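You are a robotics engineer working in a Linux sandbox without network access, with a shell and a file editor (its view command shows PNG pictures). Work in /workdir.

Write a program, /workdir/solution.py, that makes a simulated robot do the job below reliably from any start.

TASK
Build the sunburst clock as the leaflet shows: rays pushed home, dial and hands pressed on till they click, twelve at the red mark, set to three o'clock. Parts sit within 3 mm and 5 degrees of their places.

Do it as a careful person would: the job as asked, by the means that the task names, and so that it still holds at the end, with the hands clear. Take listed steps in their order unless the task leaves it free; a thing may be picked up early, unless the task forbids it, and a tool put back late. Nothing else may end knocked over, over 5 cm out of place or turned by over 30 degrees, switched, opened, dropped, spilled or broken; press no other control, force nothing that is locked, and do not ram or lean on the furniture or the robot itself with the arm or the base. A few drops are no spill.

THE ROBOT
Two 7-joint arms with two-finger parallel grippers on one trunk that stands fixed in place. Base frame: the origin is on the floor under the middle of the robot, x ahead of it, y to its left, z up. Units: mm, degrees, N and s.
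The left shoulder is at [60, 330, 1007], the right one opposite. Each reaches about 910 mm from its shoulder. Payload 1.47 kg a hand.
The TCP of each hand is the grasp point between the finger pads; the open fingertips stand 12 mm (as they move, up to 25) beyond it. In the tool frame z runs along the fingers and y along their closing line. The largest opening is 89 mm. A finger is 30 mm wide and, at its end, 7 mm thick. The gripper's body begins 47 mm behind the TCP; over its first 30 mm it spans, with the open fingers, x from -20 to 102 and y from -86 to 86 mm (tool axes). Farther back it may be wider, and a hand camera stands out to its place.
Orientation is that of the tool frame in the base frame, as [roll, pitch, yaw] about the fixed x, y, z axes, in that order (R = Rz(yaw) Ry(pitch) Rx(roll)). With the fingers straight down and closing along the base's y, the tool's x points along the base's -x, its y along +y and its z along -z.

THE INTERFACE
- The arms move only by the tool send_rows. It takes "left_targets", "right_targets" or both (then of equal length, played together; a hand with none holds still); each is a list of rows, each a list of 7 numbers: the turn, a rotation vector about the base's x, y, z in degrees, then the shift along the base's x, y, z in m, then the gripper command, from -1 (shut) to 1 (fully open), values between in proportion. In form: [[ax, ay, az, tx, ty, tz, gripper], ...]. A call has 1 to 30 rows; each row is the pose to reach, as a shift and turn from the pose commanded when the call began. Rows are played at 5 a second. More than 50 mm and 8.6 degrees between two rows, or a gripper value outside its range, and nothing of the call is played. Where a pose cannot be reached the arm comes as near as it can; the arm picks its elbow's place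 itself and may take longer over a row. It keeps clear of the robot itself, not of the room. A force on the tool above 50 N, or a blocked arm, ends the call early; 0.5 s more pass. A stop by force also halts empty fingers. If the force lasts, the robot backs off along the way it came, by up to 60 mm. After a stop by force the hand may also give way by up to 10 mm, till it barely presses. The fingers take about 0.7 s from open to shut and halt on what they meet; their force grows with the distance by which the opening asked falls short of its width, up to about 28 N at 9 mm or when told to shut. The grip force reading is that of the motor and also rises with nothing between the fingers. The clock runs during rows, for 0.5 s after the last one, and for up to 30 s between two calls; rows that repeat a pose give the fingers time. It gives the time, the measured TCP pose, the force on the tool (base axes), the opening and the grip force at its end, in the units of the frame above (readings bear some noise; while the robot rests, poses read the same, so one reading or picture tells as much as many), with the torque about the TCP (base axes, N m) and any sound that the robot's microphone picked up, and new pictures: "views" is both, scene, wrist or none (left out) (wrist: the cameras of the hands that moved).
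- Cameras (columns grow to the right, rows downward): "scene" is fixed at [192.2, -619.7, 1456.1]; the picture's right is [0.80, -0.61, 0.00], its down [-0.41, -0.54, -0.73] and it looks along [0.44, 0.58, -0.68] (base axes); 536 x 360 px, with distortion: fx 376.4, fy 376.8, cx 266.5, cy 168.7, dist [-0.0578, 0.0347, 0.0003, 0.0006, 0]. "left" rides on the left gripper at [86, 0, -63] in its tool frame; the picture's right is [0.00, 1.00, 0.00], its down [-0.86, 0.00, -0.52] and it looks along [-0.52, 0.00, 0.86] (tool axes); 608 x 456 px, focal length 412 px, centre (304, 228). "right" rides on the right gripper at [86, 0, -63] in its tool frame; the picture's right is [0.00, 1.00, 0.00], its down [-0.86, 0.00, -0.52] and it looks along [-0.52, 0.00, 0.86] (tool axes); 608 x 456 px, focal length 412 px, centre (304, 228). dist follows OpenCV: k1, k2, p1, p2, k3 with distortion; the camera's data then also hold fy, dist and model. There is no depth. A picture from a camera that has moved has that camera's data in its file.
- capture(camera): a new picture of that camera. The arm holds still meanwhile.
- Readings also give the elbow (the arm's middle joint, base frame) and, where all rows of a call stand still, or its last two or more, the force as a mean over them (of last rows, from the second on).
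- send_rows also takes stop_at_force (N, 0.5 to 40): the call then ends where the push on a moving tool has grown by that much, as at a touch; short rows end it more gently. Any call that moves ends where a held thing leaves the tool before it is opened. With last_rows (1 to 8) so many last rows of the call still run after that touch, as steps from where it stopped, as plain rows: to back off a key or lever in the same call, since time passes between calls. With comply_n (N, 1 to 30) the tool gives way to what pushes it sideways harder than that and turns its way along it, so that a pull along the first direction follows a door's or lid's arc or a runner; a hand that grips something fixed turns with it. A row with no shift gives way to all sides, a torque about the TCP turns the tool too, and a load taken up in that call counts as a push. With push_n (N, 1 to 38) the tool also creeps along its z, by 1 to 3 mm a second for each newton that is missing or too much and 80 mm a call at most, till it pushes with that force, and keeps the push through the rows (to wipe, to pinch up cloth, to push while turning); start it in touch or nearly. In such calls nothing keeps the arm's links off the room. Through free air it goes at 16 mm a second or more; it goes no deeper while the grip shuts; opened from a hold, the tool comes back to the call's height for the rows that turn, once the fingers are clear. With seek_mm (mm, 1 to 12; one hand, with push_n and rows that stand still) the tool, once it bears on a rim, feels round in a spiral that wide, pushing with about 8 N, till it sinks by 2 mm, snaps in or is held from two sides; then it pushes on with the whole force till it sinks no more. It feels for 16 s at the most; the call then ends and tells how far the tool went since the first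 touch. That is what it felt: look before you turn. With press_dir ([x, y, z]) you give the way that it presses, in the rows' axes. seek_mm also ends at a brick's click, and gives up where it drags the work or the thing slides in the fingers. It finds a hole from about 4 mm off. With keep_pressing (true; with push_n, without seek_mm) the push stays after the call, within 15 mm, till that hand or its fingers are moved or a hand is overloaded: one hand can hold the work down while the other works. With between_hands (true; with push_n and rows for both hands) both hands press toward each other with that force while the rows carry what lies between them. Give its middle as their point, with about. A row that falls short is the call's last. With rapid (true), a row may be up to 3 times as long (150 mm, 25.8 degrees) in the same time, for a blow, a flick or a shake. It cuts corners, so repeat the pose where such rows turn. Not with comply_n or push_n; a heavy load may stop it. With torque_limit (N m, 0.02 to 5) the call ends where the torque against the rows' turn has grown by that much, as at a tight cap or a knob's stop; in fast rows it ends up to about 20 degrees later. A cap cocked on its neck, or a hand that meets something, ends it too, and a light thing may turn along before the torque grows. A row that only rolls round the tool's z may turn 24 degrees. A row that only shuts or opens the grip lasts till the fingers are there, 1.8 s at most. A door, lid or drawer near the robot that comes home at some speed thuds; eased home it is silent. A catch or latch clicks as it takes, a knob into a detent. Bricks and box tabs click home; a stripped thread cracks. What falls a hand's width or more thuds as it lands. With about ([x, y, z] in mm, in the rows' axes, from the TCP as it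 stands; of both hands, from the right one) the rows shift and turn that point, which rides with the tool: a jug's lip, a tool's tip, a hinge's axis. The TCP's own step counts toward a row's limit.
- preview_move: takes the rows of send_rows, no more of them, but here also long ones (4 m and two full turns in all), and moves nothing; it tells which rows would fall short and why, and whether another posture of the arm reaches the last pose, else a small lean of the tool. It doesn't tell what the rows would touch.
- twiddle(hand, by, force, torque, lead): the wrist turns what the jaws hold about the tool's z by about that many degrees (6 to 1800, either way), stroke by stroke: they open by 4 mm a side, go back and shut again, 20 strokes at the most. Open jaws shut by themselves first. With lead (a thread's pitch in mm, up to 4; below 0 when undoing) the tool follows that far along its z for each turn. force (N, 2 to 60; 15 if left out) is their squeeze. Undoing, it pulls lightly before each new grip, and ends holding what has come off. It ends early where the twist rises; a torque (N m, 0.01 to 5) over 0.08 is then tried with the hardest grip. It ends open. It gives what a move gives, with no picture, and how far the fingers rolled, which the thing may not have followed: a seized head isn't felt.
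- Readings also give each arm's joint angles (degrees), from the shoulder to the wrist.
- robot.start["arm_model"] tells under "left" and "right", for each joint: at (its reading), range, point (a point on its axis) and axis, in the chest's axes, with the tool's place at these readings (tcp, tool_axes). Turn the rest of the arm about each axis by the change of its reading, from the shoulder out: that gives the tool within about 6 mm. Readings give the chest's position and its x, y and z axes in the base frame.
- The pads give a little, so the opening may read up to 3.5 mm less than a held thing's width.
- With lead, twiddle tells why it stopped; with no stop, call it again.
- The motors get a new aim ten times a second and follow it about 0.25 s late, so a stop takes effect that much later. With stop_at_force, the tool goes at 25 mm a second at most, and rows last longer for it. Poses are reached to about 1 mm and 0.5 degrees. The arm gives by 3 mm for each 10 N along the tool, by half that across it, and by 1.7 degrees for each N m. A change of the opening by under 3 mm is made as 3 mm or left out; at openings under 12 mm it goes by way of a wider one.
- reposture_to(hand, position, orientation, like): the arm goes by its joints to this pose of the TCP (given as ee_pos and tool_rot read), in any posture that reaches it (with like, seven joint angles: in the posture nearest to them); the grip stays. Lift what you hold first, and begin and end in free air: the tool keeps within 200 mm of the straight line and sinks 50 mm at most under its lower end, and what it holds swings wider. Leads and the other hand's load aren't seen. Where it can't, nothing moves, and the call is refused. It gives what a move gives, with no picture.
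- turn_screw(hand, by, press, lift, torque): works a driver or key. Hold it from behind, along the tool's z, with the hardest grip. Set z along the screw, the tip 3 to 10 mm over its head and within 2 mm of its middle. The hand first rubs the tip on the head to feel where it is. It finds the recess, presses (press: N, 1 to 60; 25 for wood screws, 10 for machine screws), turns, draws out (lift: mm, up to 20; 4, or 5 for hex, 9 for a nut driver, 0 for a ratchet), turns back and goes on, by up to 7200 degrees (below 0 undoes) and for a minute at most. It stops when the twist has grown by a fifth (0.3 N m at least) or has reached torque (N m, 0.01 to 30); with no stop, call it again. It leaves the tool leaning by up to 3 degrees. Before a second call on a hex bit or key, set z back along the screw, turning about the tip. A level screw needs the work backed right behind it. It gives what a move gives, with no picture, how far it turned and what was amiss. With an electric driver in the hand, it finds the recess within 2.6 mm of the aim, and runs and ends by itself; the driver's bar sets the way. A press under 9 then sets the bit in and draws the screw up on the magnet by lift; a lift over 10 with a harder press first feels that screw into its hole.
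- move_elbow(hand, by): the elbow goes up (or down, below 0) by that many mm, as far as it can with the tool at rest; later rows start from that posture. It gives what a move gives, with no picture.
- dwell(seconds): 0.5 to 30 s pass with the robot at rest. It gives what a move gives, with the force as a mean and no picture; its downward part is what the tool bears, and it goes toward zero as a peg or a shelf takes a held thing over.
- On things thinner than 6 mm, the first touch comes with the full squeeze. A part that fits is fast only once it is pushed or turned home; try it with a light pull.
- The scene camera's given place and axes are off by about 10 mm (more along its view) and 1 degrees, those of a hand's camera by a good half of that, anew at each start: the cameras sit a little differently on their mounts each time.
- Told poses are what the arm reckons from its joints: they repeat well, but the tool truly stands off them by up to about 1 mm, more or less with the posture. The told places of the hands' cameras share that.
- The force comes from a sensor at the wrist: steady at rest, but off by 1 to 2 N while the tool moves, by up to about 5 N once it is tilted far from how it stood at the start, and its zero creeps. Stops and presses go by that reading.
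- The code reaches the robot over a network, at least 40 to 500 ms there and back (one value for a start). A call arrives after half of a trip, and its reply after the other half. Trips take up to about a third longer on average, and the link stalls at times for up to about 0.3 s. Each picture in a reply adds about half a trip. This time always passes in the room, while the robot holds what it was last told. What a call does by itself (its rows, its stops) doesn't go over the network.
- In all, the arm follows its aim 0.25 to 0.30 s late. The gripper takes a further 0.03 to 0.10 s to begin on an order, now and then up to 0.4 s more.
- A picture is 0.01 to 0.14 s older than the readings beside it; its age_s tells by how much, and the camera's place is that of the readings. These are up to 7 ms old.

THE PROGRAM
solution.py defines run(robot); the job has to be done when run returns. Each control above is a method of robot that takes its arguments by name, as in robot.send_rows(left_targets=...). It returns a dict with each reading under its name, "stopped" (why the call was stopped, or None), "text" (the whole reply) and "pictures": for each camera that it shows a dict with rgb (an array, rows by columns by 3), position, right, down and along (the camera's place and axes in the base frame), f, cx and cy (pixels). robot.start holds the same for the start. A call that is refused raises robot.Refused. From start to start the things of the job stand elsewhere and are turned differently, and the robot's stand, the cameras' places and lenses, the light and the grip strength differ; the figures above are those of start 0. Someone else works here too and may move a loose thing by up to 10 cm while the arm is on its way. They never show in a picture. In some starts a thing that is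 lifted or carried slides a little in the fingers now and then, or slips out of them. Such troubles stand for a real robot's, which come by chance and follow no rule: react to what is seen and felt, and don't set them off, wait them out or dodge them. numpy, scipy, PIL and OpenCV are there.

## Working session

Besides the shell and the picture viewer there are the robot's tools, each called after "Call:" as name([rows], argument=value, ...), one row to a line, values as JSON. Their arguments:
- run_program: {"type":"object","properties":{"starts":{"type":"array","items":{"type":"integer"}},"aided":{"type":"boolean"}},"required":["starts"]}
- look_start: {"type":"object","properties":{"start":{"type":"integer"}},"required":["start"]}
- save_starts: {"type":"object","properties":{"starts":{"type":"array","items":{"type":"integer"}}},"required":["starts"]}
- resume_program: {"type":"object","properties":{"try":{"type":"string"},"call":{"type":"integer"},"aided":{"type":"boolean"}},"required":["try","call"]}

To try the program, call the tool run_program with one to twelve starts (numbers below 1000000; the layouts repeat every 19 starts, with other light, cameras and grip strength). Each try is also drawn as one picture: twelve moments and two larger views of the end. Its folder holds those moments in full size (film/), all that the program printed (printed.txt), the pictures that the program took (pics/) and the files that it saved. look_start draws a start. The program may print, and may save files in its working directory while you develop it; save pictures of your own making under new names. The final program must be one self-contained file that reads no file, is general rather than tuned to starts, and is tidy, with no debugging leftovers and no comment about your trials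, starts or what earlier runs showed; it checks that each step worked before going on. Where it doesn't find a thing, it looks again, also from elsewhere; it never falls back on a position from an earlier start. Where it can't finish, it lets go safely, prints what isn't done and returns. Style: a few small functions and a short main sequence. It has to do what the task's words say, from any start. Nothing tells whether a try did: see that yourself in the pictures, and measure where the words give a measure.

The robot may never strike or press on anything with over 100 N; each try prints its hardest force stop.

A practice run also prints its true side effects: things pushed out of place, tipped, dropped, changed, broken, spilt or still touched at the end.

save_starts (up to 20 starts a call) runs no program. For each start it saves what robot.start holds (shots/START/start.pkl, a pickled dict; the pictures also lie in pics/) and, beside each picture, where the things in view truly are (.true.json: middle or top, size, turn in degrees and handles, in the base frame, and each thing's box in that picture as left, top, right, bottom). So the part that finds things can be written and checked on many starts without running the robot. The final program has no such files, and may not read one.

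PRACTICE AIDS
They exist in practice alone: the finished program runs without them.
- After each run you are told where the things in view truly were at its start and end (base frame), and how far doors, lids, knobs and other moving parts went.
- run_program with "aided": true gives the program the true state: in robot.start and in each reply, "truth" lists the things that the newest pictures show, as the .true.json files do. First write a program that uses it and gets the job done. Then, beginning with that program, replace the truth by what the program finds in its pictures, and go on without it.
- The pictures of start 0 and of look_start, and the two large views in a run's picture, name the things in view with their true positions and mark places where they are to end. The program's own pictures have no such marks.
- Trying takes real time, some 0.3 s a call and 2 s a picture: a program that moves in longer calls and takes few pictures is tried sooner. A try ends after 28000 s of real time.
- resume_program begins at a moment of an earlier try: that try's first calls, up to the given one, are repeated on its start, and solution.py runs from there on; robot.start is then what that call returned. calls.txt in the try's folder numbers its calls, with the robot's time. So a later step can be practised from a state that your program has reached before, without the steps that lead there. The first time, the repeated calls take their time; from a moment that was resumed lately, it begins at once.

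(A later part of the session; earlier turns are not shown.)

```bash
cd /workdir && cat s/b_shapes.py s/d_survey.py && cat s/t32.py && cat s/tape.py s/hooks.py s/dev.py && cat dev_wrapper.txt
```

```text
# ---------------------------------------------------------------- the parts

EDGE, TICK, ANY_COLOUR = 0, 1, 2    # an edge of the part's colour, a thin dark line, an edge of any colour


def turned(profile, axis):
    """Surface points of a convex body of revolution, from (position, radius) pairs."""
    angles = np.arange(32) * np.pi / 16
    points = np.array([(s, r * np.cos(a), r * np.sin(a)) for s, r in profile for a in angles])
    return np.roll(points, axis, 1)


def slab(sections, bevel=0.0, z=0.0):
    """Corners of a convex bar, from (x, half width, half thickness) sections."""
    return np.array([(x, a * (w - i), z + b * (t - j)) for x, w, t in sections
                     for a in (1, -1) for b in (1, -1) for i, j in ((0, bevel), (bevel, 0))], float)


def strokes(starts, ends, count, z=0.0, sort=EDGE):
    """Rows of (point, direction, sort of line) along straight lines."""
    return np.array([(*(a + (b - a) * t), z, *unit(b - a), 0, sort)
                     for a, b in zip(np.array(starts, float), np.array(ends, float))
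                     for t in np.linspace(0.12, 0.88, count)])


def polygon(corners, count, z=0.0):
    return strokes(corners, np.roll(corners, -1, 0), count, z)


def face(sections, count, z):
    """The rim of a flat top, from (x, half width) sections."""
    return polygon([*sections, *[(x, -w) for x, w in sections[::-1]]], count, z)


def ring(radius, z, count):
    return np.array([(*(radius * along(a) + z * UP), *along(a + 90), 0) for a in np.arange(count) * 360 / count])


def ticks(headings, inner, outer, count):
    ways = np.array([along(a)[:2] for a in headings])
    return strokes(ways * inner, ways * outer, count, sort=TICK)


@dataclass(eq=False)
class Kind:
    """A sort of part. Its origin is on the line where it is gripped, its x axis points to its tip or red mark."""
    name: str
    looks: list             # (colour that sets it off from its ground, its rough height over the table there)
    doubt: tuple            # of a first guess at its shift and turn
    plain: float            # the score from which it counts as seen
    count: int = 4          # guesses to follow up in one picture
    pieces: tuple = ()      # convex bodies, seen by their outline
    lines: np.ndarray = field(default_factory=lambda: np.zeros((0, 7)))
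    red: float = 0          # radius of its red mark
    width: float = 0        # where it is gripped
    opening: float = 0      # of the jaws that go round it
    grip: float = 0         # height of the gripped point over the origin
    ahead: float = 0        # x of the gripped point
    under: float = 0        # how far the fingers may go under the origin
    home: float = 0         # rays: radius of the origin when pushed home; else its height over the drum
    lying: float = 0        # rays: height of the origin when lying on the table
    sag: float = 0          # rays: tilt when lying on the table


RUDDY, YELLOW, NOT_GREEN, DARK = (1, -2, 1), (0, 1, -1), (1, -1, 0), (-0.3, -0.3, -0.3)
DRUM_HEIGHT = 24
BALL = [(41 - 9 * np.cos(a), 9 * np.sin(a)) for a in np.linspace(0, np.pi, 15)]
DOME = [(0, 7.0), (6, 7.0), (7.5, 6.3), (9, 4.4), (10, 1.5)]
DRUM_MARKS = np.vstack([polygon([(28, 28), (-28, 28), (-28, -28), (28, -28)], 14),
                        polygon([(59, 0), (34, 11), (34, -11)], 7)])
DIAL_MARKS = np.vstack([ticks([30, 60, 120, 150, 210, 240, 300, 330], 42, 59, 6), ticks([90, 180, 270], 52, 59, 3),
                        polygon([(48.5, 0), (59.5, 4), (59.5, -4)], 3)])

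DRUM = Kind("drum", [(None, DRUM_HEIGHT)], (4, 4, 4, 0.3, 0.3, 3), 0.75, red=43, width=9.9, opening=36,
            lines=np.vstack([DRUM_MARKS, ring(61.5, -0.5, 48)]))
DIAL = Kind("dial", [(None, 20)], (5, 5, 6, 8, 6, 3), 0.75, red=56, width=21.5, opening=42, grip=6, home=4,
            lines=np.vstack([DIAL_MARKS, ring(61.5, 1.0, 48)]))
WALNUT = Kind("walnut ray", [(RUDDY, 20), (DARK, 7), (None, 7)], (4, 4, 6, 2, 3, 3), 0.62, 10,
              width=24, opening=36, under=13, home=98, lying=4.5,
              lines=np.vstack([face([(-35.7, 6.3), (0, 11.8), (38, 6.8), (75.7, 1.8)], 10, 4.3),
                               strokes([(-59.8, 4.8), (-38, -4.8), (-59.8, -4.8)],
                                       [(-38, 4.8), (-59.8, -4.8), (-59.8, 4.8)], 10, 2.5, ANY_COLOUR)]))
ON_EDGE = Kind("walnut ray on its edge", [(RUDDY, 26), (DARK, 12)], (4, 4, 6, 0.5, 5, 3), 0.62, 24,
               width=9, opening=24, grip=1, under=13, lying=11.5,
               pieces=[slab([(-35.7, 4.5, 6.3), (0, 4.5, 11.8), (75.7, 4.5, 1.8)]),
                       slab([(-59.8, 2.5, 4.8), (-35.7, 2.5, 4.8)])])
ROD = Kind("brass rod", [(YELLOW, 14)], (4, 4, 6, 2, 4, 3), 0.6, 14,
           width=12.4, opening=20, under=11, home=100, lying=7.0, sag=2.8,
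           pieces=[turned(profile, 0) for profile in (
               [(-64, 1.5), (-62, 3), (-40, 3)], [(-40, 5), (-35.5, 5), (-32.5, 2.5)], [(-32.5, 2.5), (33, 2.5)],
               [(-12.5, 2.5), (-9, 6.2), (9, 6.2), (12.5, 2.5)], BALL)])
HOUR = Kind("hour hand", [(NOT_GREEN, 8), (DARK, 0), (DARK, 29)], (3, 3, 2, 2, 2, 4), 0.7,
            width=15.6, opening=32, grip=5, home=14.5,
            pieces=[turned([(0, 7.8), (8, 7.8)], 2), slab([(6, 2.3, 0.6), (23.5, 4.5, 0.6), (39, 0.2, 0.6)], z=4)])
MINUTE = Kind("minute hand", [(NOT_GREEN, 8), (DARK, 0), (DARK, 29)], (3, 3, 2, 2, 2, 4), 0.7,
              width=14, opening=32, grip=5, home=22.5,
              pieces=[turned(DOME, 2), slab([(6, 2, 0.6), (33, 3.2, 0.6), (56, 0.2, 0.6)], z=4)])
OTHER_HOLDS = {kind: [replace(kind, ahead=ahead, width=width, opening=width + 7) for ahead, width in holds]
               for kind, holds in ((WALNUT, ((0, 24), (-52, 9.6), (32, 19.2), (56, 13))), (ROD, ((0, 12.4), (-56, 6))))}

# ---------------------------------------------------------------- finding things

SWEEP = 182           # radius that the clock needs to turn
MAT_HEIGHT = 8
FINGER_ROOM = 25      # from a rod's middle line
GRID = np.stack(np.meshgrid(np.arange(400, 1000, 4.0), np.arange(-800, 600, 4.0), 0.0, indexing="ij"), -1)[:, :, 0]
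FINGER_EDGES = Kind("fingers", [], (9, 9, 4, 1, 1, 1), 0.5, lines=np.array([
    (*((a + (b - a) * t) * [1, side, 1]), *(unit(b - a) * [1, side, 1]), 0)
    for side in (1, -1) for t in np.linspace(0.1, 0.9, 10)
    for a, b in np.array([[(-11, 44.58, 10.61), (11, 44.58, 10.61)], [(-14.55, 44.58, -9.4), (-14.55, 44.58, 6.6)],
                          [(15.17, 47.6, 10.34), (15.17, 51.1, 10.34)], [(15.98, 51.42, -3.4), (15.98, 51.42, 8.6)]])]))


def has_click(sounds):
    return any("snap" in sound or "click" in sound for sound in sounds)


class Job:
    """The arms and what is known of the room."""

    def __init__(self, robot):
        readings, self.sounds = dict(robot.start), []   # what was heard since a part last went on the spindle
        self.left, self.right = (Arm(robot, name, readings, self.sounds) for name in ("left", "right"))
        self.left.partner, self.right.partner = self.right, self.left
        self.table = 730.0                              # its height, measured with the cameras' mounts
        self.clock = Pose([650, 0, 754], np.eye(3))     # middle of the drum's top, x toward the red mark
        self.front = 0.0                                # x of the table's front edge
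        self.room = None                                # for each cell of the grid, the bare table round it
        self.spot = None                                # where the clock has room to turn
        self.lanes = {}                                 # headings from which the rays go in
        self.filled = set()                             # sockets that a ray has gone into
        self.nudged = {}                                # for rays just felt to be home, how far out they may seem
        self.missed = []                                # places where a loose ray could not be gripped
        self.placed = []                                # parts on the spindle, from the bottom up

    def nearer_arm(self, point):
        """The arm on that side; the other makes room."""
        arm = self.left if point[1] > 0 else self.right
        arm.partner.park()
        return arm

    def clicked(self, kind):
        return kind in self.placed[:-1] or has_click(self.sounds)


def expect(views, kind, guess, doubt):
    pose = locate(views, kind, guess, doubt)
    if pose.score < 0.5:
        raise Setback(f"the {kind.name} is not where it was")
    return pose


def mat_beside(job, view, rod):
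    """How far a rod beside the mat must shift along its y to leave the fingers room."""
    flat = Pose(at_height(rod.place, job.table + MAT_HEIGHT), spin(rod.heading))
    if not any(view.green(flat, x, 10) and view.green(flat, x, -10) for x in range(-50, 30, 10)):
        for gap, side in product(range(10, FINGER_ROOM), (1, -1)):
            if any(view.green(flat, x, gap * side) for x in (-13, 0, 13)):
                return float(side * (gap - 1 - FINGER_ROOM))
    return 0.0


def turn_to_go(job, view, kind, ray):
    """Rays go front first, but those by the clock before and those tight by the mat after all others."""
    tight = kind is ROD and abs(mat_beside(job, view, ray)) > 11
    return ray.score < kind.plain, from_rod(job.clock.place, ray) > SWEEP + 35, tight, ray.place[0]


def sightings(job, arm, kind, wanted):
    """Places where a part seems to be, from one outlook after another."""
    first, arm.trouble = arm.trouble[-1:], []
    for outlook in (*first, *product((665, 580, 780), arm.side * np.array([300, 480, 60]))):
        view = arm.look_down(at_height(outlook, job.table), 470)
        found = [pose for pose in detect(view, kind, job.table, 0.08)
                 if wanted(view, pose) and pose.place[1] * arm.side > -260]
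        if kind.lying:
            found.sort(key=lambda pose: turn_to_go(job, view, kind, pose))
        yield from (pose.place for pose in found[:4])


def find(job, arm, kind, hints=(), wanted=lambda view, pose: True, height=250):
    """Gives a view of a part from straight above, and its pose."""
    for place in chain(hints, sightings(job, arm, kind, wanted)):
        view = arm.look_down(place, height)
        found = [pose for pose in detect(view, kind, job.table)
                 if wanted(view, pose) and apart(pose.place, place) < 0.25 * height]
        if found:
            return view, min(found, key=lambda pose: apart(pose.place, place) if kind.lying else -pose.score)
    raise Setback(f"no {kind.name} is in sight")


def level(job, pose):
    return Pose(at_height(pose.place, job.table + DRUM_HEIGHT), spin(pose.heading))


def see_drum(job, arm):
    """Finds the drum anew. Gives a view from above."""
    view, drum = find(job, arm, DRUM, [job.clock.place], height=370)
    job.clock = level(job, expect([view], DRUM, level(job, drum), (2, 2, 0.3, 0.1, 0.1, 1)))
    return view


def see_fingers(arm, views):
    """A view of the open fingers against the brightest of several backgrounds, and their edges in it."""
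    view = View({**views[0].picture, "rgb": np.max([v.rgb for v in views], 0)}, arm, ())
    fits = [locate([view], FINGER_EDGES, view.tool.shifted(off * view.axes[2]), FINGER_EDGES.doubt, 1)
            for off in range(-32, 33, 4)]
    return view, view.edges(FINGER_EDGES.lines, max(fits, key=lambda fit: fit.score), 2)


def calibrate(job, arm):
    """Works out how the camera sits on the hand, from the drum and the fingertips. Gives the table's height."""
    any_scale = replace(DRUM, looks=[(None, DRUM_HEIGHT + off) for off in range(-28, 29, 14)])
    drum = find(job, arm, any_scale, [job.clock.place], height=400)[1]
    job.clock, outward = drum, arm.outward(drum.place)
    views = [arm.look_at(drum.place + aside * along(outward + 90), distance, tool_axes(outward, 25, outward))
             for distance, aside in ((320, 0), (220, 65), (220, -65), (150, 0))]
    marks = [view.edges(DRUM_MARKS, expect([view], DRUM, drum, (8, 8, 12, 1, 1, 3)), 2) for view in views]
    fingers, tips = see_fingers(arm, views)

    def errors(values):
        for view in (*views, fingers):
            view.set_mount(values[:6])
        pose = drum.nudged([*values[6:9], 0, 0, values[9]])
        return np.concatenate([*(misses(view, seen, pose) / 2 for view, seen in zip(views, marks)),
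                               misses(fingers, tips, fingers.tool), values[:3] / 50])

    fit = least_squares(errors, least_squares(errors, np.zeros(10)).x, loss="cauchy", f_scale=0.3)
    if np.percentile(abs(fit.fun), 80) > 0.5 or len(tips[0]) < 40:
        raise Setback(f"the {arm.name} camera's pictures do not agree")
    arm.mount = fit.x[:6]
    return drum(fit.x[6:9])[2] - DRUM_HEIGHT


def bare_table(view, table):
    """Which cells of the grid show plain wood."""
    red, green, blue = ndimage.gaussian_filter(view.tone, (1.5, 1.5, 0)).transpose(2, 0, 1)
    wood = (green - blue < 0.42) & ((red > 5.55) | (red - green > 0.02) & (green - blue > 0.08) & (green > 4.1))
    return sample(wood * view.clear, view.project(GRID + table * UP)) > 0.5


def front_edge(view, table):
    """Where the picture turns from dark floor to bright table."""
    strip = GRID[:50, abs(GRID[0, :, 1]) < 120] + table * UP
    steps = np.diff(sample(view.rgb, view.project(strip)).mean(2), axis=0)
    return strip[np.argmax(np.median(steps, 1)) + 1, 0, 0]


def room_in(cells):
    return 4.0 * ndimage.distance_transform_edt(cells)


def value_at(cells, points):
    at = np.clip(np.rint((points - GRID[0, 0])[..., :2] / 4).astype(int), 0, np.array(cells.shape) - 1)
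    return cells[at[..., 0], at[..., 1]]


def from_rod(points, rod):
    """Distance of points from a rod's middle line, seen from above."""
    x, y, _ = np.moveaxis(Pose(rod.place, spin(rod.heading)).local(points), -1, 0)
    return np.hypot(x - np.clip(x, -64, 50), y)


def survey(job):
    """Gives the cells of bare table and the rods that lie on it."""
    views = []
    for arm, stations in ((job.right, (-20, -245, -470)), (job.left, (60, 300))):
        arm.partner.park()
        views += [arm.look_down(np.array([685, y, job.table]), 470) for y in stations]
    see_drum(job, job.left)
    return read_table(job, views)


def read_table(job, views):
    job.front = front_edge(views[0], job.table)
    bare = np.any([bare_table(view, job.table) for view in views], 0) | (apart(GRID, job.clock.place) < 80)
    bare &= GRID[..., 0] >= job.front
    labels = ndimage.label(ndimage.binary_opening(bare, np.ones((3, 3))))[0]
    bare = labels == value_at(labels, job.clock.place)
    holes = ndimage.label(~bare)[0]
    bare |= np.bincount(holes.ravel())[holes] < 15
    rods = [rod for view in views[:3] for rod in detect(view, ROD, job.table)]
    return bare, [rod for rod in rods if value_at(room_in(~bare), rod.place) < 30]


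def choose_spot(job, bare, rods):
    """Picks the place to work at, and the headings from which the rays can be laid before the drum."""
    x = GRID[..., 0]
    free = bare | (x < job.front + 12)
    near_rod = np.any([np.zeros_like(bare), *(from_rod(GRID, rod) < 22 for rod in rods)], 0)
    cleared = room_in(free | ndimage.binary_closing(free, np.ones((9, 9))) & near_rod)
    merit = np.minimum(cleared, SWEEP + 8) * 10 + 2 * np.minimum(room_in(free), SWEEP + 16)
    merit -= 0.3 * abs(x - 600) + 0.2 * abs(GRID[..., 1])
    for arm, lane in ((job.left, 60), (job.right, -75)):
        merit -= 20 * np.maximum(apart(GRID + 135 * along(lane), arm.shoulder) - 685, 0)
        merit -= 20 * np.maximum(apart(GRID, arm.shoulder) - (700 if arm is job.left else 750), 0)
    job.room = room_in(bare & ndimage.binary_opening(free, np.ones((11, 11))))
    job.spot = GRID.reshape(-1, 3)[np.argmax(merit - 1e6 * (x < job.front + 80))]
    for arm, kind, reach in ((job.left, WALNUT, 208), (job.right, ROD, 188)):
        def worth(lane):
            room = value_at(cleared, job.spot + reach * along(lane))
            strain = max(apart(job.spot + 135 * along(lane), arm.shoulder) - 695, 0)
            return min(room, 16) - 0.1 * abs(abs(lane) - 75) - strain
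        job.lanes[kind] = max(arm.side * np.arange(40, 96, 5), key=worth)
import tape,numpy as np
from scipy.spatial.transform import Rotation as Ro
from scipy.optimize import least_squares
np.set_printoptions(precision=1,suppress=True,linewidth=200)
t=tape.read('/workdir/runs/036_start142/tape.pkl'); s=t[0][2]; M=s['arm_model']['left']
J=[dict(at=a,range=b,point=c,axis=d) for a,b,c,d in zip(M['at'],M['range'],M['point'],M['axis'])]
def fk(q):
    R=np.eye(3); p=np.zeros(3)
    for j,a in zip(J,q):
        r=Ro.from_rotvec(np.array(j['axis'])*np.radians(a-j['at'])).as_matrix(); c=np.array(j['point'])
        p=p+R@(c-r@c); R=R@r
    return p+R@np.array(M['tcp'])+[0,0,1007], R@np.array(M['tool_axes']).T
lo=np.array([max(j['range'][0],-400) for j in J],float); hi=np.array([min(j['range'][1],400) for j in J],float)
for z in (755,800,825):
  out=[]
  for d in (690,705,715,722,730,740):
    goal=np.array([60+d*np.cos(-.57),330+d*np.sin(-.57),z])
    f=least_squares(lambda q:np.r_[fk(q)[0]-goal,200*(fk(q)[1][:,2]-[0,0,-1]),q[2]*.01],[30,50,0,60,0,60,0],bounds=(lo,hi))
    out.append(f'{d}: J4 {f.x[3]:.0f} err {np.linalg.norm(f.fun[:6]):.1f}')
  print(z,*out,sep=' | ')
# forces after nudges
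import re
for run in ('036_start117','036_start126','036_start134'):
    t=tape.read(f'/workdir/runs/{run}/tape.pkl'); L=open(f'/workdir/runs/{run}/log.txt').read()
    for m in list(re.finditer(r'\n(\d+) nudge_ray  (\w+) \w+ (\d+) (\S+)\n(?:.*\n)*?  (\d+) close_on (\w+).*tilt (\[.*?\])',L))[:12]:
        n=int(m[5]); a=m[6]; g=lambda i,k:np.array(t[i][2][f'{a}_{k}'])
        print(run[-3:],m[1],m[2],m[3],m[4],a,m[7],'before',g(n-1,'wrist_force'),'gripped',g(n,'wrist_force'),'pushed',g(n+1,'wrist_force'),'moved',g(n+1,'ee_pos')-g(n,'ee_pos'))
"""dev only: record / replay wrapper with logging"""
import pickle,glob,time,sys,os,re,traceback,functools
import numpy as np, cv2
class Stop(BaseException): pass
def pack(r):
    r=dict(r); r['pictures']={k:{**p,'rgb':cv2.imencode('.png',np.asarray(p['rgb'],np.uint8),[cv2.IMWRITE_PNG_COMPRESSION,1])[1]} for k,p in (r.get('pictures') or {}).items()}; return r
def unpack(r):
    r=dict(r); r['pictures']={k:{**p,'rgb':cv2.imdecode(p['rgb'],1)} for k,p in r['pictures'].items()}; return r
def read(f):
    out=[]
    with open(f,'rb') as h:
        while 1:
            try: out.append(pickle.load(h))
            except Exception: return out
class Tape:
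    def __init__(s,robot,past=None,upto=0,last=10**9):
        s.robot=robot; s.past=read(past)[:upto+1] if past else []; s.n=0; s.last=last; s.truth=None
        s.Refused=robot.Refused if robot else type('Refused',(Exception,),{})
        s.out=open('tape.pkl','wb') if robot else None
        s.start=unpack(s.past[0][2]) if s.past else robot.start
        if s.out: pickle.dump(s.past[0] if s.past else ('start',{},pack(s.start)),s.out)
    def call(s,name,**k):
        s.n+=1
        if s.n>s.last: raise Stop()
        if s.n<len(s.past):
            e=s.past[s.n]; r=unpack(e[2])
            if e[0]!=name or set(e[1])!=set(k): print('TAPE MISMATCH',s.n,name,list(k),list(e[1])); raise Stop()
        elif not s.robot: raise Stop()
        else:
            try: r=getattr(s.robot,name)(**k)
            except s.Refused as x: print('   ',s.n,'REFUSED',name,x); s.n-=1; raise
            e=(name,k,pack(r))
        if s.out: pickle.dump(e,s.out); s.out.flush()
        if r.get('truth') and r.get('pictures'): s.truth=r['truth']
        ex=[e[:170] for e in r['text'].split('chest axes')[-1].split('\n')[1:] if e.strip() and not re.match(r'(picture|left camera|right camera|truth)',e)]
        if r['stopped'] or r.get('heard') or 'short' in r['text']: print('   ',s.n,'!',(r['stopped'] or '')[:75],r.get('heard') or '',[e for e in ex if not e.startswith(('stopped','heard'))] or '')
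        s.reply=r
        return r
    def __getattr__(s,name): return functools.partial(s.call,name)
def program(tape,snap=None,extra=None):
    src=open(snap).read() if snap else ''.join(open(f).read() for f in sorted(glob.glob('/workdir/s/[a-z]_*.py')))
    if tape.out: open('all.txt','w').write(src)
    G={'__name__':'prog'}; import types; m=types.ModuleType('prog'); sys.modules['prog']=m; G=m.__dict__
    exec(compile(src,'all.py','exec'),G); G['T']=tape
    exec(open('/workdir/s/hooks.py').read(),G)
    if extra: exec(extra,G)
    return G
def go(robot,past=None,upto=0,last=10**9,extra=None,snap=None):
    real=sys.stdout
    if robot: sys.stdout=open('log.txt','w',buffering=1)
    t=Tape(robot,past,upto,last); G=program(t,snap,extra); t0=time.process_time()
    try: G['run'](t)
    except Stop: print('stopped at',t.n)
    except Exception: print(traceback.format_exc())
    print('calls',t.n,'cpu',round(time.process_time()-t0))
    if robot:
        sys.stdout=real; print(*[l[:110] for l in open('log.txt').read().split('\n') if re.match('Trying|Not done|The clock|Trace|calls|\\w*Error',l)][-8:],sep='\n')
    return G

def from_state(run,skip,placed='',clicked=''):
    """code that restores the job from an earlier log and skips the first steps"""
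    return f'''
import re,glob
_txt=open(glob.glob('/workdir/runs/{run}*/log.txt')[-1]).read(); _skip=[{skip}]; _persist=persist
def persist(job,step,rounds):
    if _skip[0]=={skip}:
        for m in re.findall(r'calibrate (\\w+) table (\\S+) mount (.*)',_txt): getattr(job,m[0]).mount=np.array(eval(m[2])); print('calibrate',m[0],'table',m[1],'mount',m[2])
        job.table=np.mean([float(t) for t in re.findall(r'calibrate \\w+ table (\\S+)',_txt)])
        m=re.findall(r'choose_spot \\[(.*)\\] walnut ray:(\\S+) brass rod:(\\S+)',_txt)[-1]; print('choose_spot [%s] walnut ray:%s brass rod:%s'%m)
        job.spot=np.array(m[0].split(),float); job.lanes={{WALNUT:int(m[1]),ROD:int(m[2])}}
        d=[p for k,p in map(tpose,T.start.get('truth') or []) if k is DRUM]
        job.clock=Pose(at_height(job.spot,754),d[0].axes if d else np.eye(3)); job.placed=[{placed}]
    _skip[0]-=1
    return _skip[0]>=0 or _persist(job,step,rounds)
'''

def resume(robot,*cases,extra=None):
    """cases: (run, call, more calls); picks the one whose moment this is"""
    for run,n,more in cases:
        f=sorted(glob.glob(f'/workdir/runs/{run}*'))[-1]+'/tape.pkl'; r=read(f)[n][2]
        if np.allclose(r['left_ee_pos']+r['right_ee_pos'],robot.start['left_ee_pos']+robot.start['right_ee_pos'],atol=1.5): return go(robot,f,n,n+more,extra)
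    print('no case fits')
np.set_printoptions(precision=1,suppress=True,linewidth=200)
SEEN=[]
def tpose(t):
    n=t['name']; c=np.array(t.get('centre',[0,0,0])); y=t.get('yaw',0)
    if n=='clock drum': return DRUM,Pose(at_height(c,754),spin(y+90))
    if n=='clock dial': return DIAL,Pose(c-[0,0,3],spin(y+90))
    if n=='walnut ray': return WALNUT,Pose(c-8*along(y),spin(y))
    if n=='brass rod': return ROD,Pose(c+6*along(y),spin(y))
    if n=='short hour hand': return HOUR,Pose(c-15.7*along(y)-[0,0,4],spin(y))
    if n=='long minute hand': return MINUTE,Pose(c-24.5*along(y+90)-[0,0,5],spin(y+90))
    return None,None
def vs(kind,p):
    ts=[q for k,q in map(tpose,T.truth or []) if k is (WALNUT if kind is ON_EDGE else kind)]
    if not ts: return ''
    t=min(ts,key=lambda t:apart(t.place,p.place)); return f'err {t.local(p.place)} {wrap(p.heading-t.heading):.1f}'
def show(x):
    if isinstance(x,Pose): return f'<{x.place} h{x.heading:.1f} t{tilt_of(x.axes[:,2]*np.sign(x.axes[2,2]))[:2]} s{x.score:.2f}>'
    if isinstance(x,(Kind,Arm)): return x.name
    if isinstance(x,float): return f'{x:.1f}'
    if isinstance(x,dict): return ' '.join(f'{show(k)}:{show(v)}' for k,v in x.items())
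    if isinstance(x,(tuple,list)): return ' '.join(show(v) for v in x)
    if isinstance(x,(View,Job)) or callable(x) or isinstance(x,np.ndarray) and x.size>9: return ''
    return str(x)
def log(name,after=None,args=True):
    f=globals().get(name)
    if not f: return
    def g(*a,**k):
        if not after: print(T.n,name,show(a) if args else '')
        r=f(*a,**k)
        if after: print(' ',T.n,name,after(r,*a))
        return r
    globals()[name]=g
_loc=locate
def locate(views,kind,guess,doubt,tries=3):
    p=_loc(views,kind,guess,doubt,tries)
    if tries>1 or sys._getframe(1).f_code.co_name=='inspect':
        if not T.out: SEEN.append((T.n,views,kind,p,guess))
        if tries>1: print('   ',T.n,'see',kind.name,show(p),'moved',guess.local(p.place),vs(kind,p))
    return p
import sys
for n in ('fit_ray','nudge_ray','turn_clock','fetch_ray','hold_both','start_tenon','push_home','fit_dial','fit_hand','press','put_on','set_right','press_top','slide_free','tip_over'): log(n)
log('way_to_rest',lambda r,*a:str(r))
log('way_out',lambda r,*a:str(r))
log('draw_aside',lambda r,j,a,rod,ax,sh:f'{sh} tcp {a.tcp} f {a.read("wrist_force")}')
log('calibrate',lambda r,j,a:f'{a.name} table {r:.1f} mount {np.round(a.mount,2).tolist()}')
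log('choose_spot',lambda r,j,*a:f'{j.spot} {show(j.lanes)}')
def tout(kind):
    tp=[tpose(t) for t in T.truth or []]; D=[p for k,p in tp if k is DRUM]
    return '' if not D else ' | true '+' '.join(f'{s}:{o:.1f}' for s,o in sorted((int(round((heading_of(p.place-D[0].place)-D[0].heading)/30)*30%360),apart(p.place,D[0].place)-kind.home) for k,p in tp if k is kind and apart(p.place,D[0].place)<122))
log('inspect',lambda r,j,v,k:show(r)+tout(k))
log('find',lambda r,j,a,k,*b:f'{k.name} {show(r)} {vs(k,r[1])}')
log('close_on',lambda r,a,k,*t:f'{a.name} {k.name} gap {a.gap} off {a.tcp-min(t,key=lambda t:np.linalg.norm(t.axes-a.pose.axes)).place} tilt {tilt_of(-a.pose.axes[:,2])[:2]} j {a.read("joint angles").round().astype(int)}')
_st=Arm.reposture
def st(s):
    n,j,p=T.n,s.read('joint angles'),s.tcp; _st(s)
    if T.n>n: print('   ',T.n,'reposture',s.name,p,j.round().astype(int),'>',s.read('joint angles').round().astype(int),s.tcp-p)
Arm.reposture=st
_sf=Arm.steady_force
def sf(s):
    f=_sf(s); print('   ',T.n,'force',f,'tcp',s.tcp,'| other',s.partner.read('wrist_force'),s.partner.tcp); return f
Arm.steady_force=sf
_play=Arm.play
def play(s,steps,**o):
    r=_play(s,steps,**o)
    if s.partner.name+'_targets' in o or 'push_n' in o: print('   ',T.n,'push',s.read('wrist_force'),s.tcp,'| other',s.partner.read('wrist_force'),s.partner.tcp)
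    return r
Arm.play=play
_pl2=Arm.play
def play2(s,steps,**o):
    r=_pl2(s,steps,**o)
    if sys._getframe(1).f_code.co_name in('press','nudge_ray'): print('   ',T.n,'pr',s.read('wrist_force'),s.tcp,s.gap)
    return r
Arm.play=play2
import pickle,glob,time,sys,types
src=''.join(open(f).read() for f in sorted(glob.glob('/workdir/s/[a-z]_*.py')))
exec(compile(src,'all.py','exec'))
np.set_printoptions(precision=1,suppress=True,linewidth=170)
def mk(d,mount=np.zeros(6)):
    v=View({'rgb':d['rgb'],'f':d['focal'],'cx':d['centre'][0]+.5,'cy':d['centre'][1]+.5},a:=types.SimpleNamespace(pose=Pose(d['tcp'],d['tool']),gap=d['gap'],mount=mount),[a]); v.truth=d['truth']; return v
RUNS=sorted(glob.glob('/workdir/runs/01[78]*/views.pkl'))
def load(f): return pickle.load(open(f,'rb'))
def tpose(t):
    n=t['name']; c=np.array(t['centre']); y=t['yaw']
    if n=='clock drum': return DRUM,Pose(at_height(c,754),spin(y+90))
    if n=='clock dial': return DIAL,Pose(c-[0,0,3],spin(y+90))
    if n=='walnut ray': return WALNUT,Pose(c-8*along(y),spin(y))
    if n=='brass rod': return ROD,Pose(c+6*along(y),spin(y)@turn([0,-2.83*(c[2]<748),0]))
    if n=='short hour hand': return HOUR,Pose(c-15.7*along(y)-[0,0,4],spin(y))
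    if n=='long minute hand': return MINUTE,Pose(c-24.5*along(y+90)-[0,0,5],spin(y+90))
    return None,None
def truths(v,kind): return [p for k,p in map(tpose,v.truth) if k is kind]
def draw(v,items,sc=2,crop=None,gamma=.7,mask=False):
    im=(v.rgb/255)**gamma*255
    if mask: im=im*(1-.0)+(1-v.clear[...,None])*[60,0,60]
    im=cv2.resize(im.clip(0,255)[:,:,::-1].astype(np.uint8),None,fx=sc,fy=sc,interpolation=cv2.INTER_CUBIC); U=[]
    for kind,pose in items:
        uv=(v.trace(v.outline(kind,pose),pose)[0]+.5)*sc-.5; U.append(uv)
        for q in uv: cv2.circle(im,tuple(int(round(a*16)) for a in q),12,(255,255,0),-1,cv2.LINE_AA,4)
    if crop:
        c=(np.vstack(U).min(0)+np.vstack(U).max(0))/2; im=cv2.getRectSubPix(im,crop,tuple(map(float,c)))
    return im
def sheet(ims,cols,out='/workdir/w/a.png'):
    ims=list(ims)
    while len(ims)%cols: ims.append(np.zeros_like(ims[0]))
    cv2.imwrite(out,np.vstack([np.hstack(ims[i:i+cols]) for i in range(0,len(ims),cols)]))
import sys
sys.path.insert(0,'/workdir/s')
import tape
def run(robot):
    tape.go(robot)
```

```bash
cd /workdir && cat s/f_rays.py && ls runs/038_start123 && tail -30 runs/038_start123/log.txt
```

```text
# ---------------------------------------------------------------- the rays

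SOCKET_HEIGHT = 11
DRUM_WALL = 60
TENON = 24
DROOP = np.array([0, 0, -1.3, 0, 2.0, 0])       # of a ray in its socket
SOCKETS = {WALNUT: range(0, 360, 60), ROD: range(30, 360, 60)}     # counted from the red mark


def in_socket(job, kind, socket, out=0.0):
    """Pose of a ray in line with a socket, so far short of home."""
    heading = job.clock.heading + socket
    return Pose(at_height(job.clock.place + (kind.home + out) * along(heading), job.table + SOCKET_HEIGHT), spin(heading))


def inspect(job, view, kind):
    """Tells for each socket that holds a ray how far that is short of home."""
    view.hide(job.clock(ring(68, 4, 32)[:, :3]))
    state = {}
    for socket in SOCKETS[kind]:
        fits = [locate([view], kind, in_socket(job, kind, socket, out).nudged(DROOP), (4, 1.5, 0.3, 0.3, 0.3, 1), 1)
                for out in (0, 13)]
        ray, home = max(fits, key=lambda pose: pose.score), in_socket(job, kind, socket)
        out, aside, _ = home.local(ray.place)
        in_line = abs(aside) < 4 and abs(wrap(ray.heading - home.heading)) < 6
        if ray.score > (0.35 if socket in job.filled else 0.55) and in_line and -5 < out < TENON - 3:
            state[socket] = out
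    return state


def clearance(job, points):
    """How far points on the table are from the mats, the table's edge and the clock."""
    fitted = [from_rod(points, in_socket(job, WALNUT, socket, 15)) - 10 for socket in job.filled]
    return np.min([value_at(job.room, points), apart(points, job.clock.place) - DRUM_WALL, *fitted], 0)


def hindrance(job, arm, ray, margin=0):
    """How much room or reach the fingers lack to take a ray off the table from straight above."""
    fingers = ray([(x, y, 0) for x in (-12, 0, 12) for y in (-22, 22)])
    return max(6 - clearance(job, fingers).min(), apart(ray.place, arm.shoulder) - UPRIGHT_REACH, -margin) + margin


def way_out(job, arm, ray):
    """The shortest free way along the table to where a ray can be gripped."""
    body = ray([(x, 0, 0) for x in range(-60, 77, 8)])

    def cost(shift):
        path = body + np.linspace(0.1, 1, 10)[:, None, None] * shift
        scraping = np.maximum(12 - clearance(job, path), 0).max(1)
        return np.linalg.norm(shift) + 10 * (hindrance(job, arm, ray.shifted(shift), 10) + scraping.mean() + scraping[-1])

    return min((way * along(heading) for way in range(20, 180, 10) for heading in range(0, 360, 15)), key=cost)


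def slide_free(job, arm, kind, ray):
    """Sets the shut fingertips on a ray and slides it to a better place."""
    shift = way_out(job, arm, ray)
    axes = arm.least_lean(ray.place, arm.outward(ray.place), 10)
    tool = Pose(ray.place - axes @ [-12, 0, fingertip(0)], axes)
    arm.opening = 0
    arm.go(tool.shifted(45 * UP))
    arm.feel(tool.shifted((job.table + kind.lying - ray.place[2]) * UP))
    parts = [0, 0, *np.linspace(0, 1, int(np.linalg.norm(shift) / 7) + 2), 1]
    arm.play([(np.zeros(3), shift * t) for t in parts], push_n=5, press_dir=[0, 0, -1])
    arm.rise(job.table + 130)
    arm.trouble.append(ray.place + shift)


def tip_over(job, arm):
    """Takes a walnut ray that stands on its edge and lets it go, leaning, before the drum, so that it lies flat."""
    def no_rail(view, ray):
        return max(view.agreement(ON_EDGE, ray.nudged([x, 0, 0, 0, 0, 0])) for x in (-60, 60)) < 0.7 * ray.score

    held = pick_up(job, arm, ON_EDGE, *find(job, arm, ON_EDGE, wanted=no_rail))
    lane = job.lanes[WALNUT]
    axes = tool_axes(lane + 180 * (held.axes[0, 0] < 0), 30, lane - 90)
    tool = Pose(at_height(job.clock.place + 137 * along(lane), job.table + 14) - axes @ held.place, axes)
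    bring_over(job, arm, tool)
    arm.feel(tool)
    arm.jaws(17)
    arm.ease(arm.pose.shifted(8 * along(lane + 90) - 30 * axes[:, 2]))
    arm.rise(job.table + 130)
    arm.trouble.append(tool.place)


def take_ray(job, arm, kind):
    """Picks up the next loose ray; one that lies badly is slid free first. Gives its pose in the tool's frame."""
    def loose(view, ray):
        x, y, _ = ray.local(job.clock.place)
        entered = abs(y) < 10 and 0 < -x < kind.home + TENON - 3
        seated = any(overlaps(in_socket(job, kind, other), ray) for other in job.filled)
        rail = kind is WALNUT and any(view.green(ray.shifted(4 * UP), 0, side) for side in (-8, 8))
        return not (entered or seated or rail)

    for slides in range(6):
        try:
            view, ray = find(job, arm, kind, wanted=loose)
        except Setback:
            if kind is WALNUT:
                tip_over(job, arm)
            raise
        misses = sum(apart(ray.place, place) < 8 for place in job.missed)
        hemmed_in = misses > 1 or kind is WALNUT and hindrance(job, arm, ray) > 0
        if slides == 5 or not hemmed_in or value_at(job.room, ray.place) == 0:      # a mat would slide along
            break
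        slide_free(job, arm, kind, ray)
        job.missed.clear()
    job.missed.append(ray.place)
    held = pick_up(job, arm, kind, view, ray, misses)
    job.missed.pop()
    return held


def fetch_ray(job, arm, kind, socket):
    """Brings a loose ray and lays it on the table before a socket."""
    held = take_ray(job, arm, kind)
    finger_room = max(-held.inverse().place[0] - 30, 0)     # for a ray that is held by its tenon
    before = in_socket(job, kind, socket, TENON + 11 + finger_room)
    ray = Pose(at_height(before.place, job.table + kind.lying), before.axes @ turn([0, -kind.sag, 0]))
    lay_down(job, arm, kind, held, ray)
    return ray


def hold_both(job, arm, kind, ray):
    """The other hand takes the spindle, this one the ray, upright. Gives the ray's pose in the tool's frame."""
    arm.opening = WIDE_OPEN
    arm.go(Pose(ray.place + 150 * UP, tool_axes(ray.heading)))
    grip_spindle(job, arm.partner, ray.heading, ray.heading + 180)
    view = arm.view()
    job.clock = level(job, expect([view], DRUM, job.clock, (3, 3, 0.3, 0.1, 0.1, 2)))
    ray = expect([view], kind, ray, (9, 9, 0.3, 0.3, 0.3, 8))
    tool = grip_pose(job, kind, ray, tool_axes(ray.heading))
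    arm.opening = kind.opening
    arm.go(tool.shifted(25 * UP))
    close_on(arm, kind, tool)
    held = arm.pose.inverse() @ ray
    held.place[1] = 0
    return held


def start_tenon(job, arm, kind, socket, held):
    """Lines the ray up with the socket and feels its tenon in. Gives the ray's pose in the tool's frame."""
    mouth, before = (in_socket(job, kind, socket, TENON + gap) for gap in (3, 9))
    arm.ease(arm.pose.shifted((SOCKET_HEIGHT - kind.lying) * UP))
    arm.ease(before @ held.inverse())
    view = arm.view()
    held = view.tool.inverse() @ expect([view], kind, view.tool @ held, (1, 1.5, 0.1, 0.1, 0.1, 4))
    offsets = 1.3 * np.array([(0, 0, 0), (0, 0, 1), (0, 0, -1), (0, 1, 0), (0, -1, 0), (0, 0, 2), (0, 0, -2)])
    if not arm.probe(mouth @ held.inverse(), -9 * mouth.axes[:, 0], offsets @ mouth.axes.T):
        arm.ease(before @ held.inverse())
        raise Setback(f"the {kind.name} does not enter its socket")
    job.filled.add(socket)
    return held


def push_home(job, arm, kind, socket, held):
    """Slides the ray in, then both hands press toward each other and relax."""
    home = in_socket(job, kind, socket)
    inward = -home.axes[:, 0]
    arm.ease(arm.pose.shifted((home.local(arm.pose(held.place))[0] - 1) * inward))
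    for stroke in ((2, 4, 6, 6, 6), (-2, -4, -5, -5)):
        against = arm.partner.rows([(np.zeros(3), -inward * way) for way in stroke])
        if not arm.play([(np.zeros(3), inward * way) for way in stroke], **against):
            raise Setback("the push was stopped")


def fit_ray(job, arm, kind, socket):
    held = hold_both(job, arm, kind, fetch_ray(job, arm, kind, socket))
    push_home(job, arm, kind, socket, start_tenon(job, arm, kind, socket, held))
    job.nudged.clear()
    withdraw(job, arm, kind)
    withdraw(job, arm.partner, DRUM)


def nudge_ray(job, kind, socket, out):
    """Pushes a ray that has worked its way out home again, step by step until the clock's weight holds against it."""
    ray = in_socket(job, kind, socket, out).nudged(DROOP)
    arm = job.nearer_arm(ray.place)
    outward = arm.outward(ray.place)
    heading = outward + wrap(ray.heading - outward, 180)
    tool = grip_pose(job, kind, ray, arm.least_lean(ray.place, heading))
    arm.opening = kind.opening
    arm.go(tool.shifted(80 * UP))
    arm.go(tool.shifted(25 * UP))
    close_on(arm, kind, tool)
    idle, start, inward = arm.steady_force(), arm.tcp, -along(ray.heading)
    for step in (max(out - 4, 0.8), *[0.8] * 8):
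        arm.play([(np.zeros(3), inward * step * t) for t in (0.6, 1, 1, 1)])
        left = out - (arm.tcp - start) @ inward
        if (idle - arm.read("wrist_force")) @ inward > 1.3 or left < -1:
            break
    job.nudged[socket] = min(max(left, 0) + 0.7, job.nudged.get(socket, 0) + 2)
    withdraw(job, arm, kind)


def all_home(job, states, limit):
    """True if no ray sticks out by more than the limit; else the worst is pushed again."""
    proud = [(kind, socket, out) for kind, state in states.items() for socket, out in state.items()
             if out > limit + job.nudged.get(socket, 0)]
    if proud:
        nudge_ray(job, *max(proud, key=lambda ray: ray[2]))
    return not proud


def next_socket(job, kind, empty):
    """The empty socket that takes the least turning. The heavy rods must keep the clock in balance."""
    def cost(socket):
        pull = sum(along(other) for other in SOCKETS[kind] if other == socket or other not in empty)
        lopsided = kind is ROD and np.linalg.norm(pull) > 1.5
        return abs(wrap(job.lanes[kind] - socket - job.clock.heading - 2)) + 180 * lopsided

    return min(empty, key=cost)


def way_to_rest(job):
    """The shift and turn after which the table bears every rod's ball and no ray lies on a mat, if they are needed."""
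    stars = {angle: np.array([in_socket(job, kind, socket + angle)([end, 0, 0])
                              for kind, end in ((ROD, 41), (WALNUT, 75)) for socket in SOCKETS[kind]])
             for angle in range(-30, 31, 5)}

    def fault(shift, angle, margin):
        ends = stars[angle] + shift
        overhang = job.front + margin - 2 - ends[:6, 0].min()
        cramped = margin + 4 - value_at(job.room, ends[ends[:, 0] > job.front + 16]).min()
        strain = apart(job.clock.place + shift, job.left.shoulder) - 721 + margin
        return np.square(np.maximum([overhang, cramped, strain], 0)).sum()

    shifts = [np.array([x, y, 0.0]) for x in range(-6, 90, 3) for y in range(-60, 61, 4)]
    way = min(product(shifts, stars), key=lambda way: fault(*way, 7) + (np.linalg.norm(way[0]) + abs(way[1])) / 10)
    return way if fault(*way, 0) < fault(0, 0, 0) - 4 else None


def fit_rays(job, arm, kind):
    """One step toward six rays of a kind that are home. True once they are."""
    arm.partner.park()
    view = see_drum(job, arm)
    states = {other: inspect(job, view, other) for other in (WALNUT, ROD)}
    job.filled = {*states[WALNUT], *states[ROD]}
    if kind is ROD and len(states[WALNUT]) < 6:
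        arm.park()
        arm, kind = arm.partner, WALNUT
    empty = [socket for socket in SOCKETS[kind] if socket not in job.filled]
    if not all_home(job, states, 3.5 if empty else 1.3):
        return False
    if empty:
        socket = next_socket(job, kind, empty)
        angle = wrap(job.lanes[kind] - socket - job.clock.heading)
        if abs(angle) > 6 or apart(job.clock.place, job.spot) > 6:
            turn_clock(job, arm, job.spot, angle)
        else:
            fit_ray(job, arm, kind, socket)
        return False
    way = kind is ROD and way_to_rest(job)
    if way:
        turn_clock(job, arm, job.clock.place + way[0], way[1])
    return not way
all.txt
calls.txt
film
film.png
log.txt
pics
printed.txt
solution.py
tape.pkl
    930 see drum <[662.6 -58.9 753.5] h-1.5 t[0. 0.] s0.93> moved [-0.  0. -0.] err [-0.4  0.1 -0.5] -0.5
  934 find dial  <[ 890.4 -555.8  748.7] h160.5 t[0.4 2.7] s0.89> err [ 0.6 -0.   1.7] 0.5
    936 see dial <[ 890.6 -556.   745.3] h160.7 t[4.8 8.7] s0.91> moved [-0.4  0.1 -3.4] err [ 0.3  0.1 -1.7] 0.7
Trying again: the dial is out of reach
939 fit_dial 
  941 find drum  <[662.5 -59.3 752.1] h-1.4 t[0. 0.] s0.94> err [-0.5 -0.3 -1.9] -0.4
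    941 see drum <[662.5 -59.3 753.5] h-1.5 t[0. 0.] s0.93> moved [-0.  0. -0.] err [-0.5 -0.3 -0.5] -0.5
  945 find dial  <[ 890.5 -555.7  748.8] h160.5 t[0.3 2.5] s0.89> err [ 0.6 -0.1  1.8] 0.5
    947 see dial <[ 890.7 -555.9  745.3] h160.7 t[4.9 8.6] s0.90> moved [-0.4  0.1 -3.5] err [ 0.4  0.  -1.7] 0.7
Trying again: the dial is out of reach
950 fit_dial 
  952 find drum  <[662.3 -59.2 752.4] h-1.3 t[0. 0.] s0.93> err [-0.7 -0.3 -1.6] -0.3
    952 see drum <[662.3 -59.2 753.6] h-1.4 t[0. 0.] s0.92> moved [-0.  0. -0.] err [-0.7 -0.2 -0.4] -0.4
  956 find dial  <[ 890.5 -555.6  748.3] h160.5 t[0.3 2.9] s0.90> err [ 0.6 -0.2  1.3] 0.5
    958 see dial <[ 890.5 -556.   745.3] h160.7 t[4.7 8.9] s0.91> moved [-0.2  0.3 -2.9] err [ 0.5  0.2 -1.7] 0.7
Trying again: the dial is out of reach
961 fit_dial 
  963 find drum  <[662.6 -59.1 752.1] h-1.4 t[0. 0.] s0.95> err [-0.4 -0.1 -1.9] -0.4
    963 see drum <[662.5 -59.1 753.5] h-1.4 t[0. 0.] s0.93> moved [-0.  0. -0.] err [-0.5 -0.1 -0.5] -0.4
  967 find dial  <[ 890.6 -555.7  748.8] h160.5 t[0.3 2.6] s0.89> err [ 0.5 -0.1  1.8] 0.5
    969 see dial <[ 890.6 -555.8  745.3] h160.7 t[4.7 8.6] s0.91> moved [-0.2  0.1 -3.5] err [ 0.4 -0.  -1.7] 0.7
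Trying again: the dial is out of reach
972 fit_dial 
  974 find drum  <[662.6 -59.4 752.1] h-1.5 t[-0.  0.] s0.95> err [-0.4 -0.4 -1.9] -0.5
    974 see drum <[662.6 -59.4 753.5] h-1.5 t[-0.  0.] s0.94> moved [-0.   0.  -0.1] err [-0.4 -0.4 -0.5] -0.5
  979 find dial  <[ 890.6 -555.6  748.4] h160.5 t[0.3 2.8] s0.89> err [ 0.5 -0.2  1.4] 0.5
    981 see dial <[ 890.8 -555.9  745.3] h160.7 t[4.9 8.7] s0.92> moved [-0.4  0.2 -3.1] err [ 0.2 -0.  -1.7] 0.7
Trying again: the dial is out of reach
Not done: dial, hour hand, minute hand, last check
calls 988 cpu 127
```

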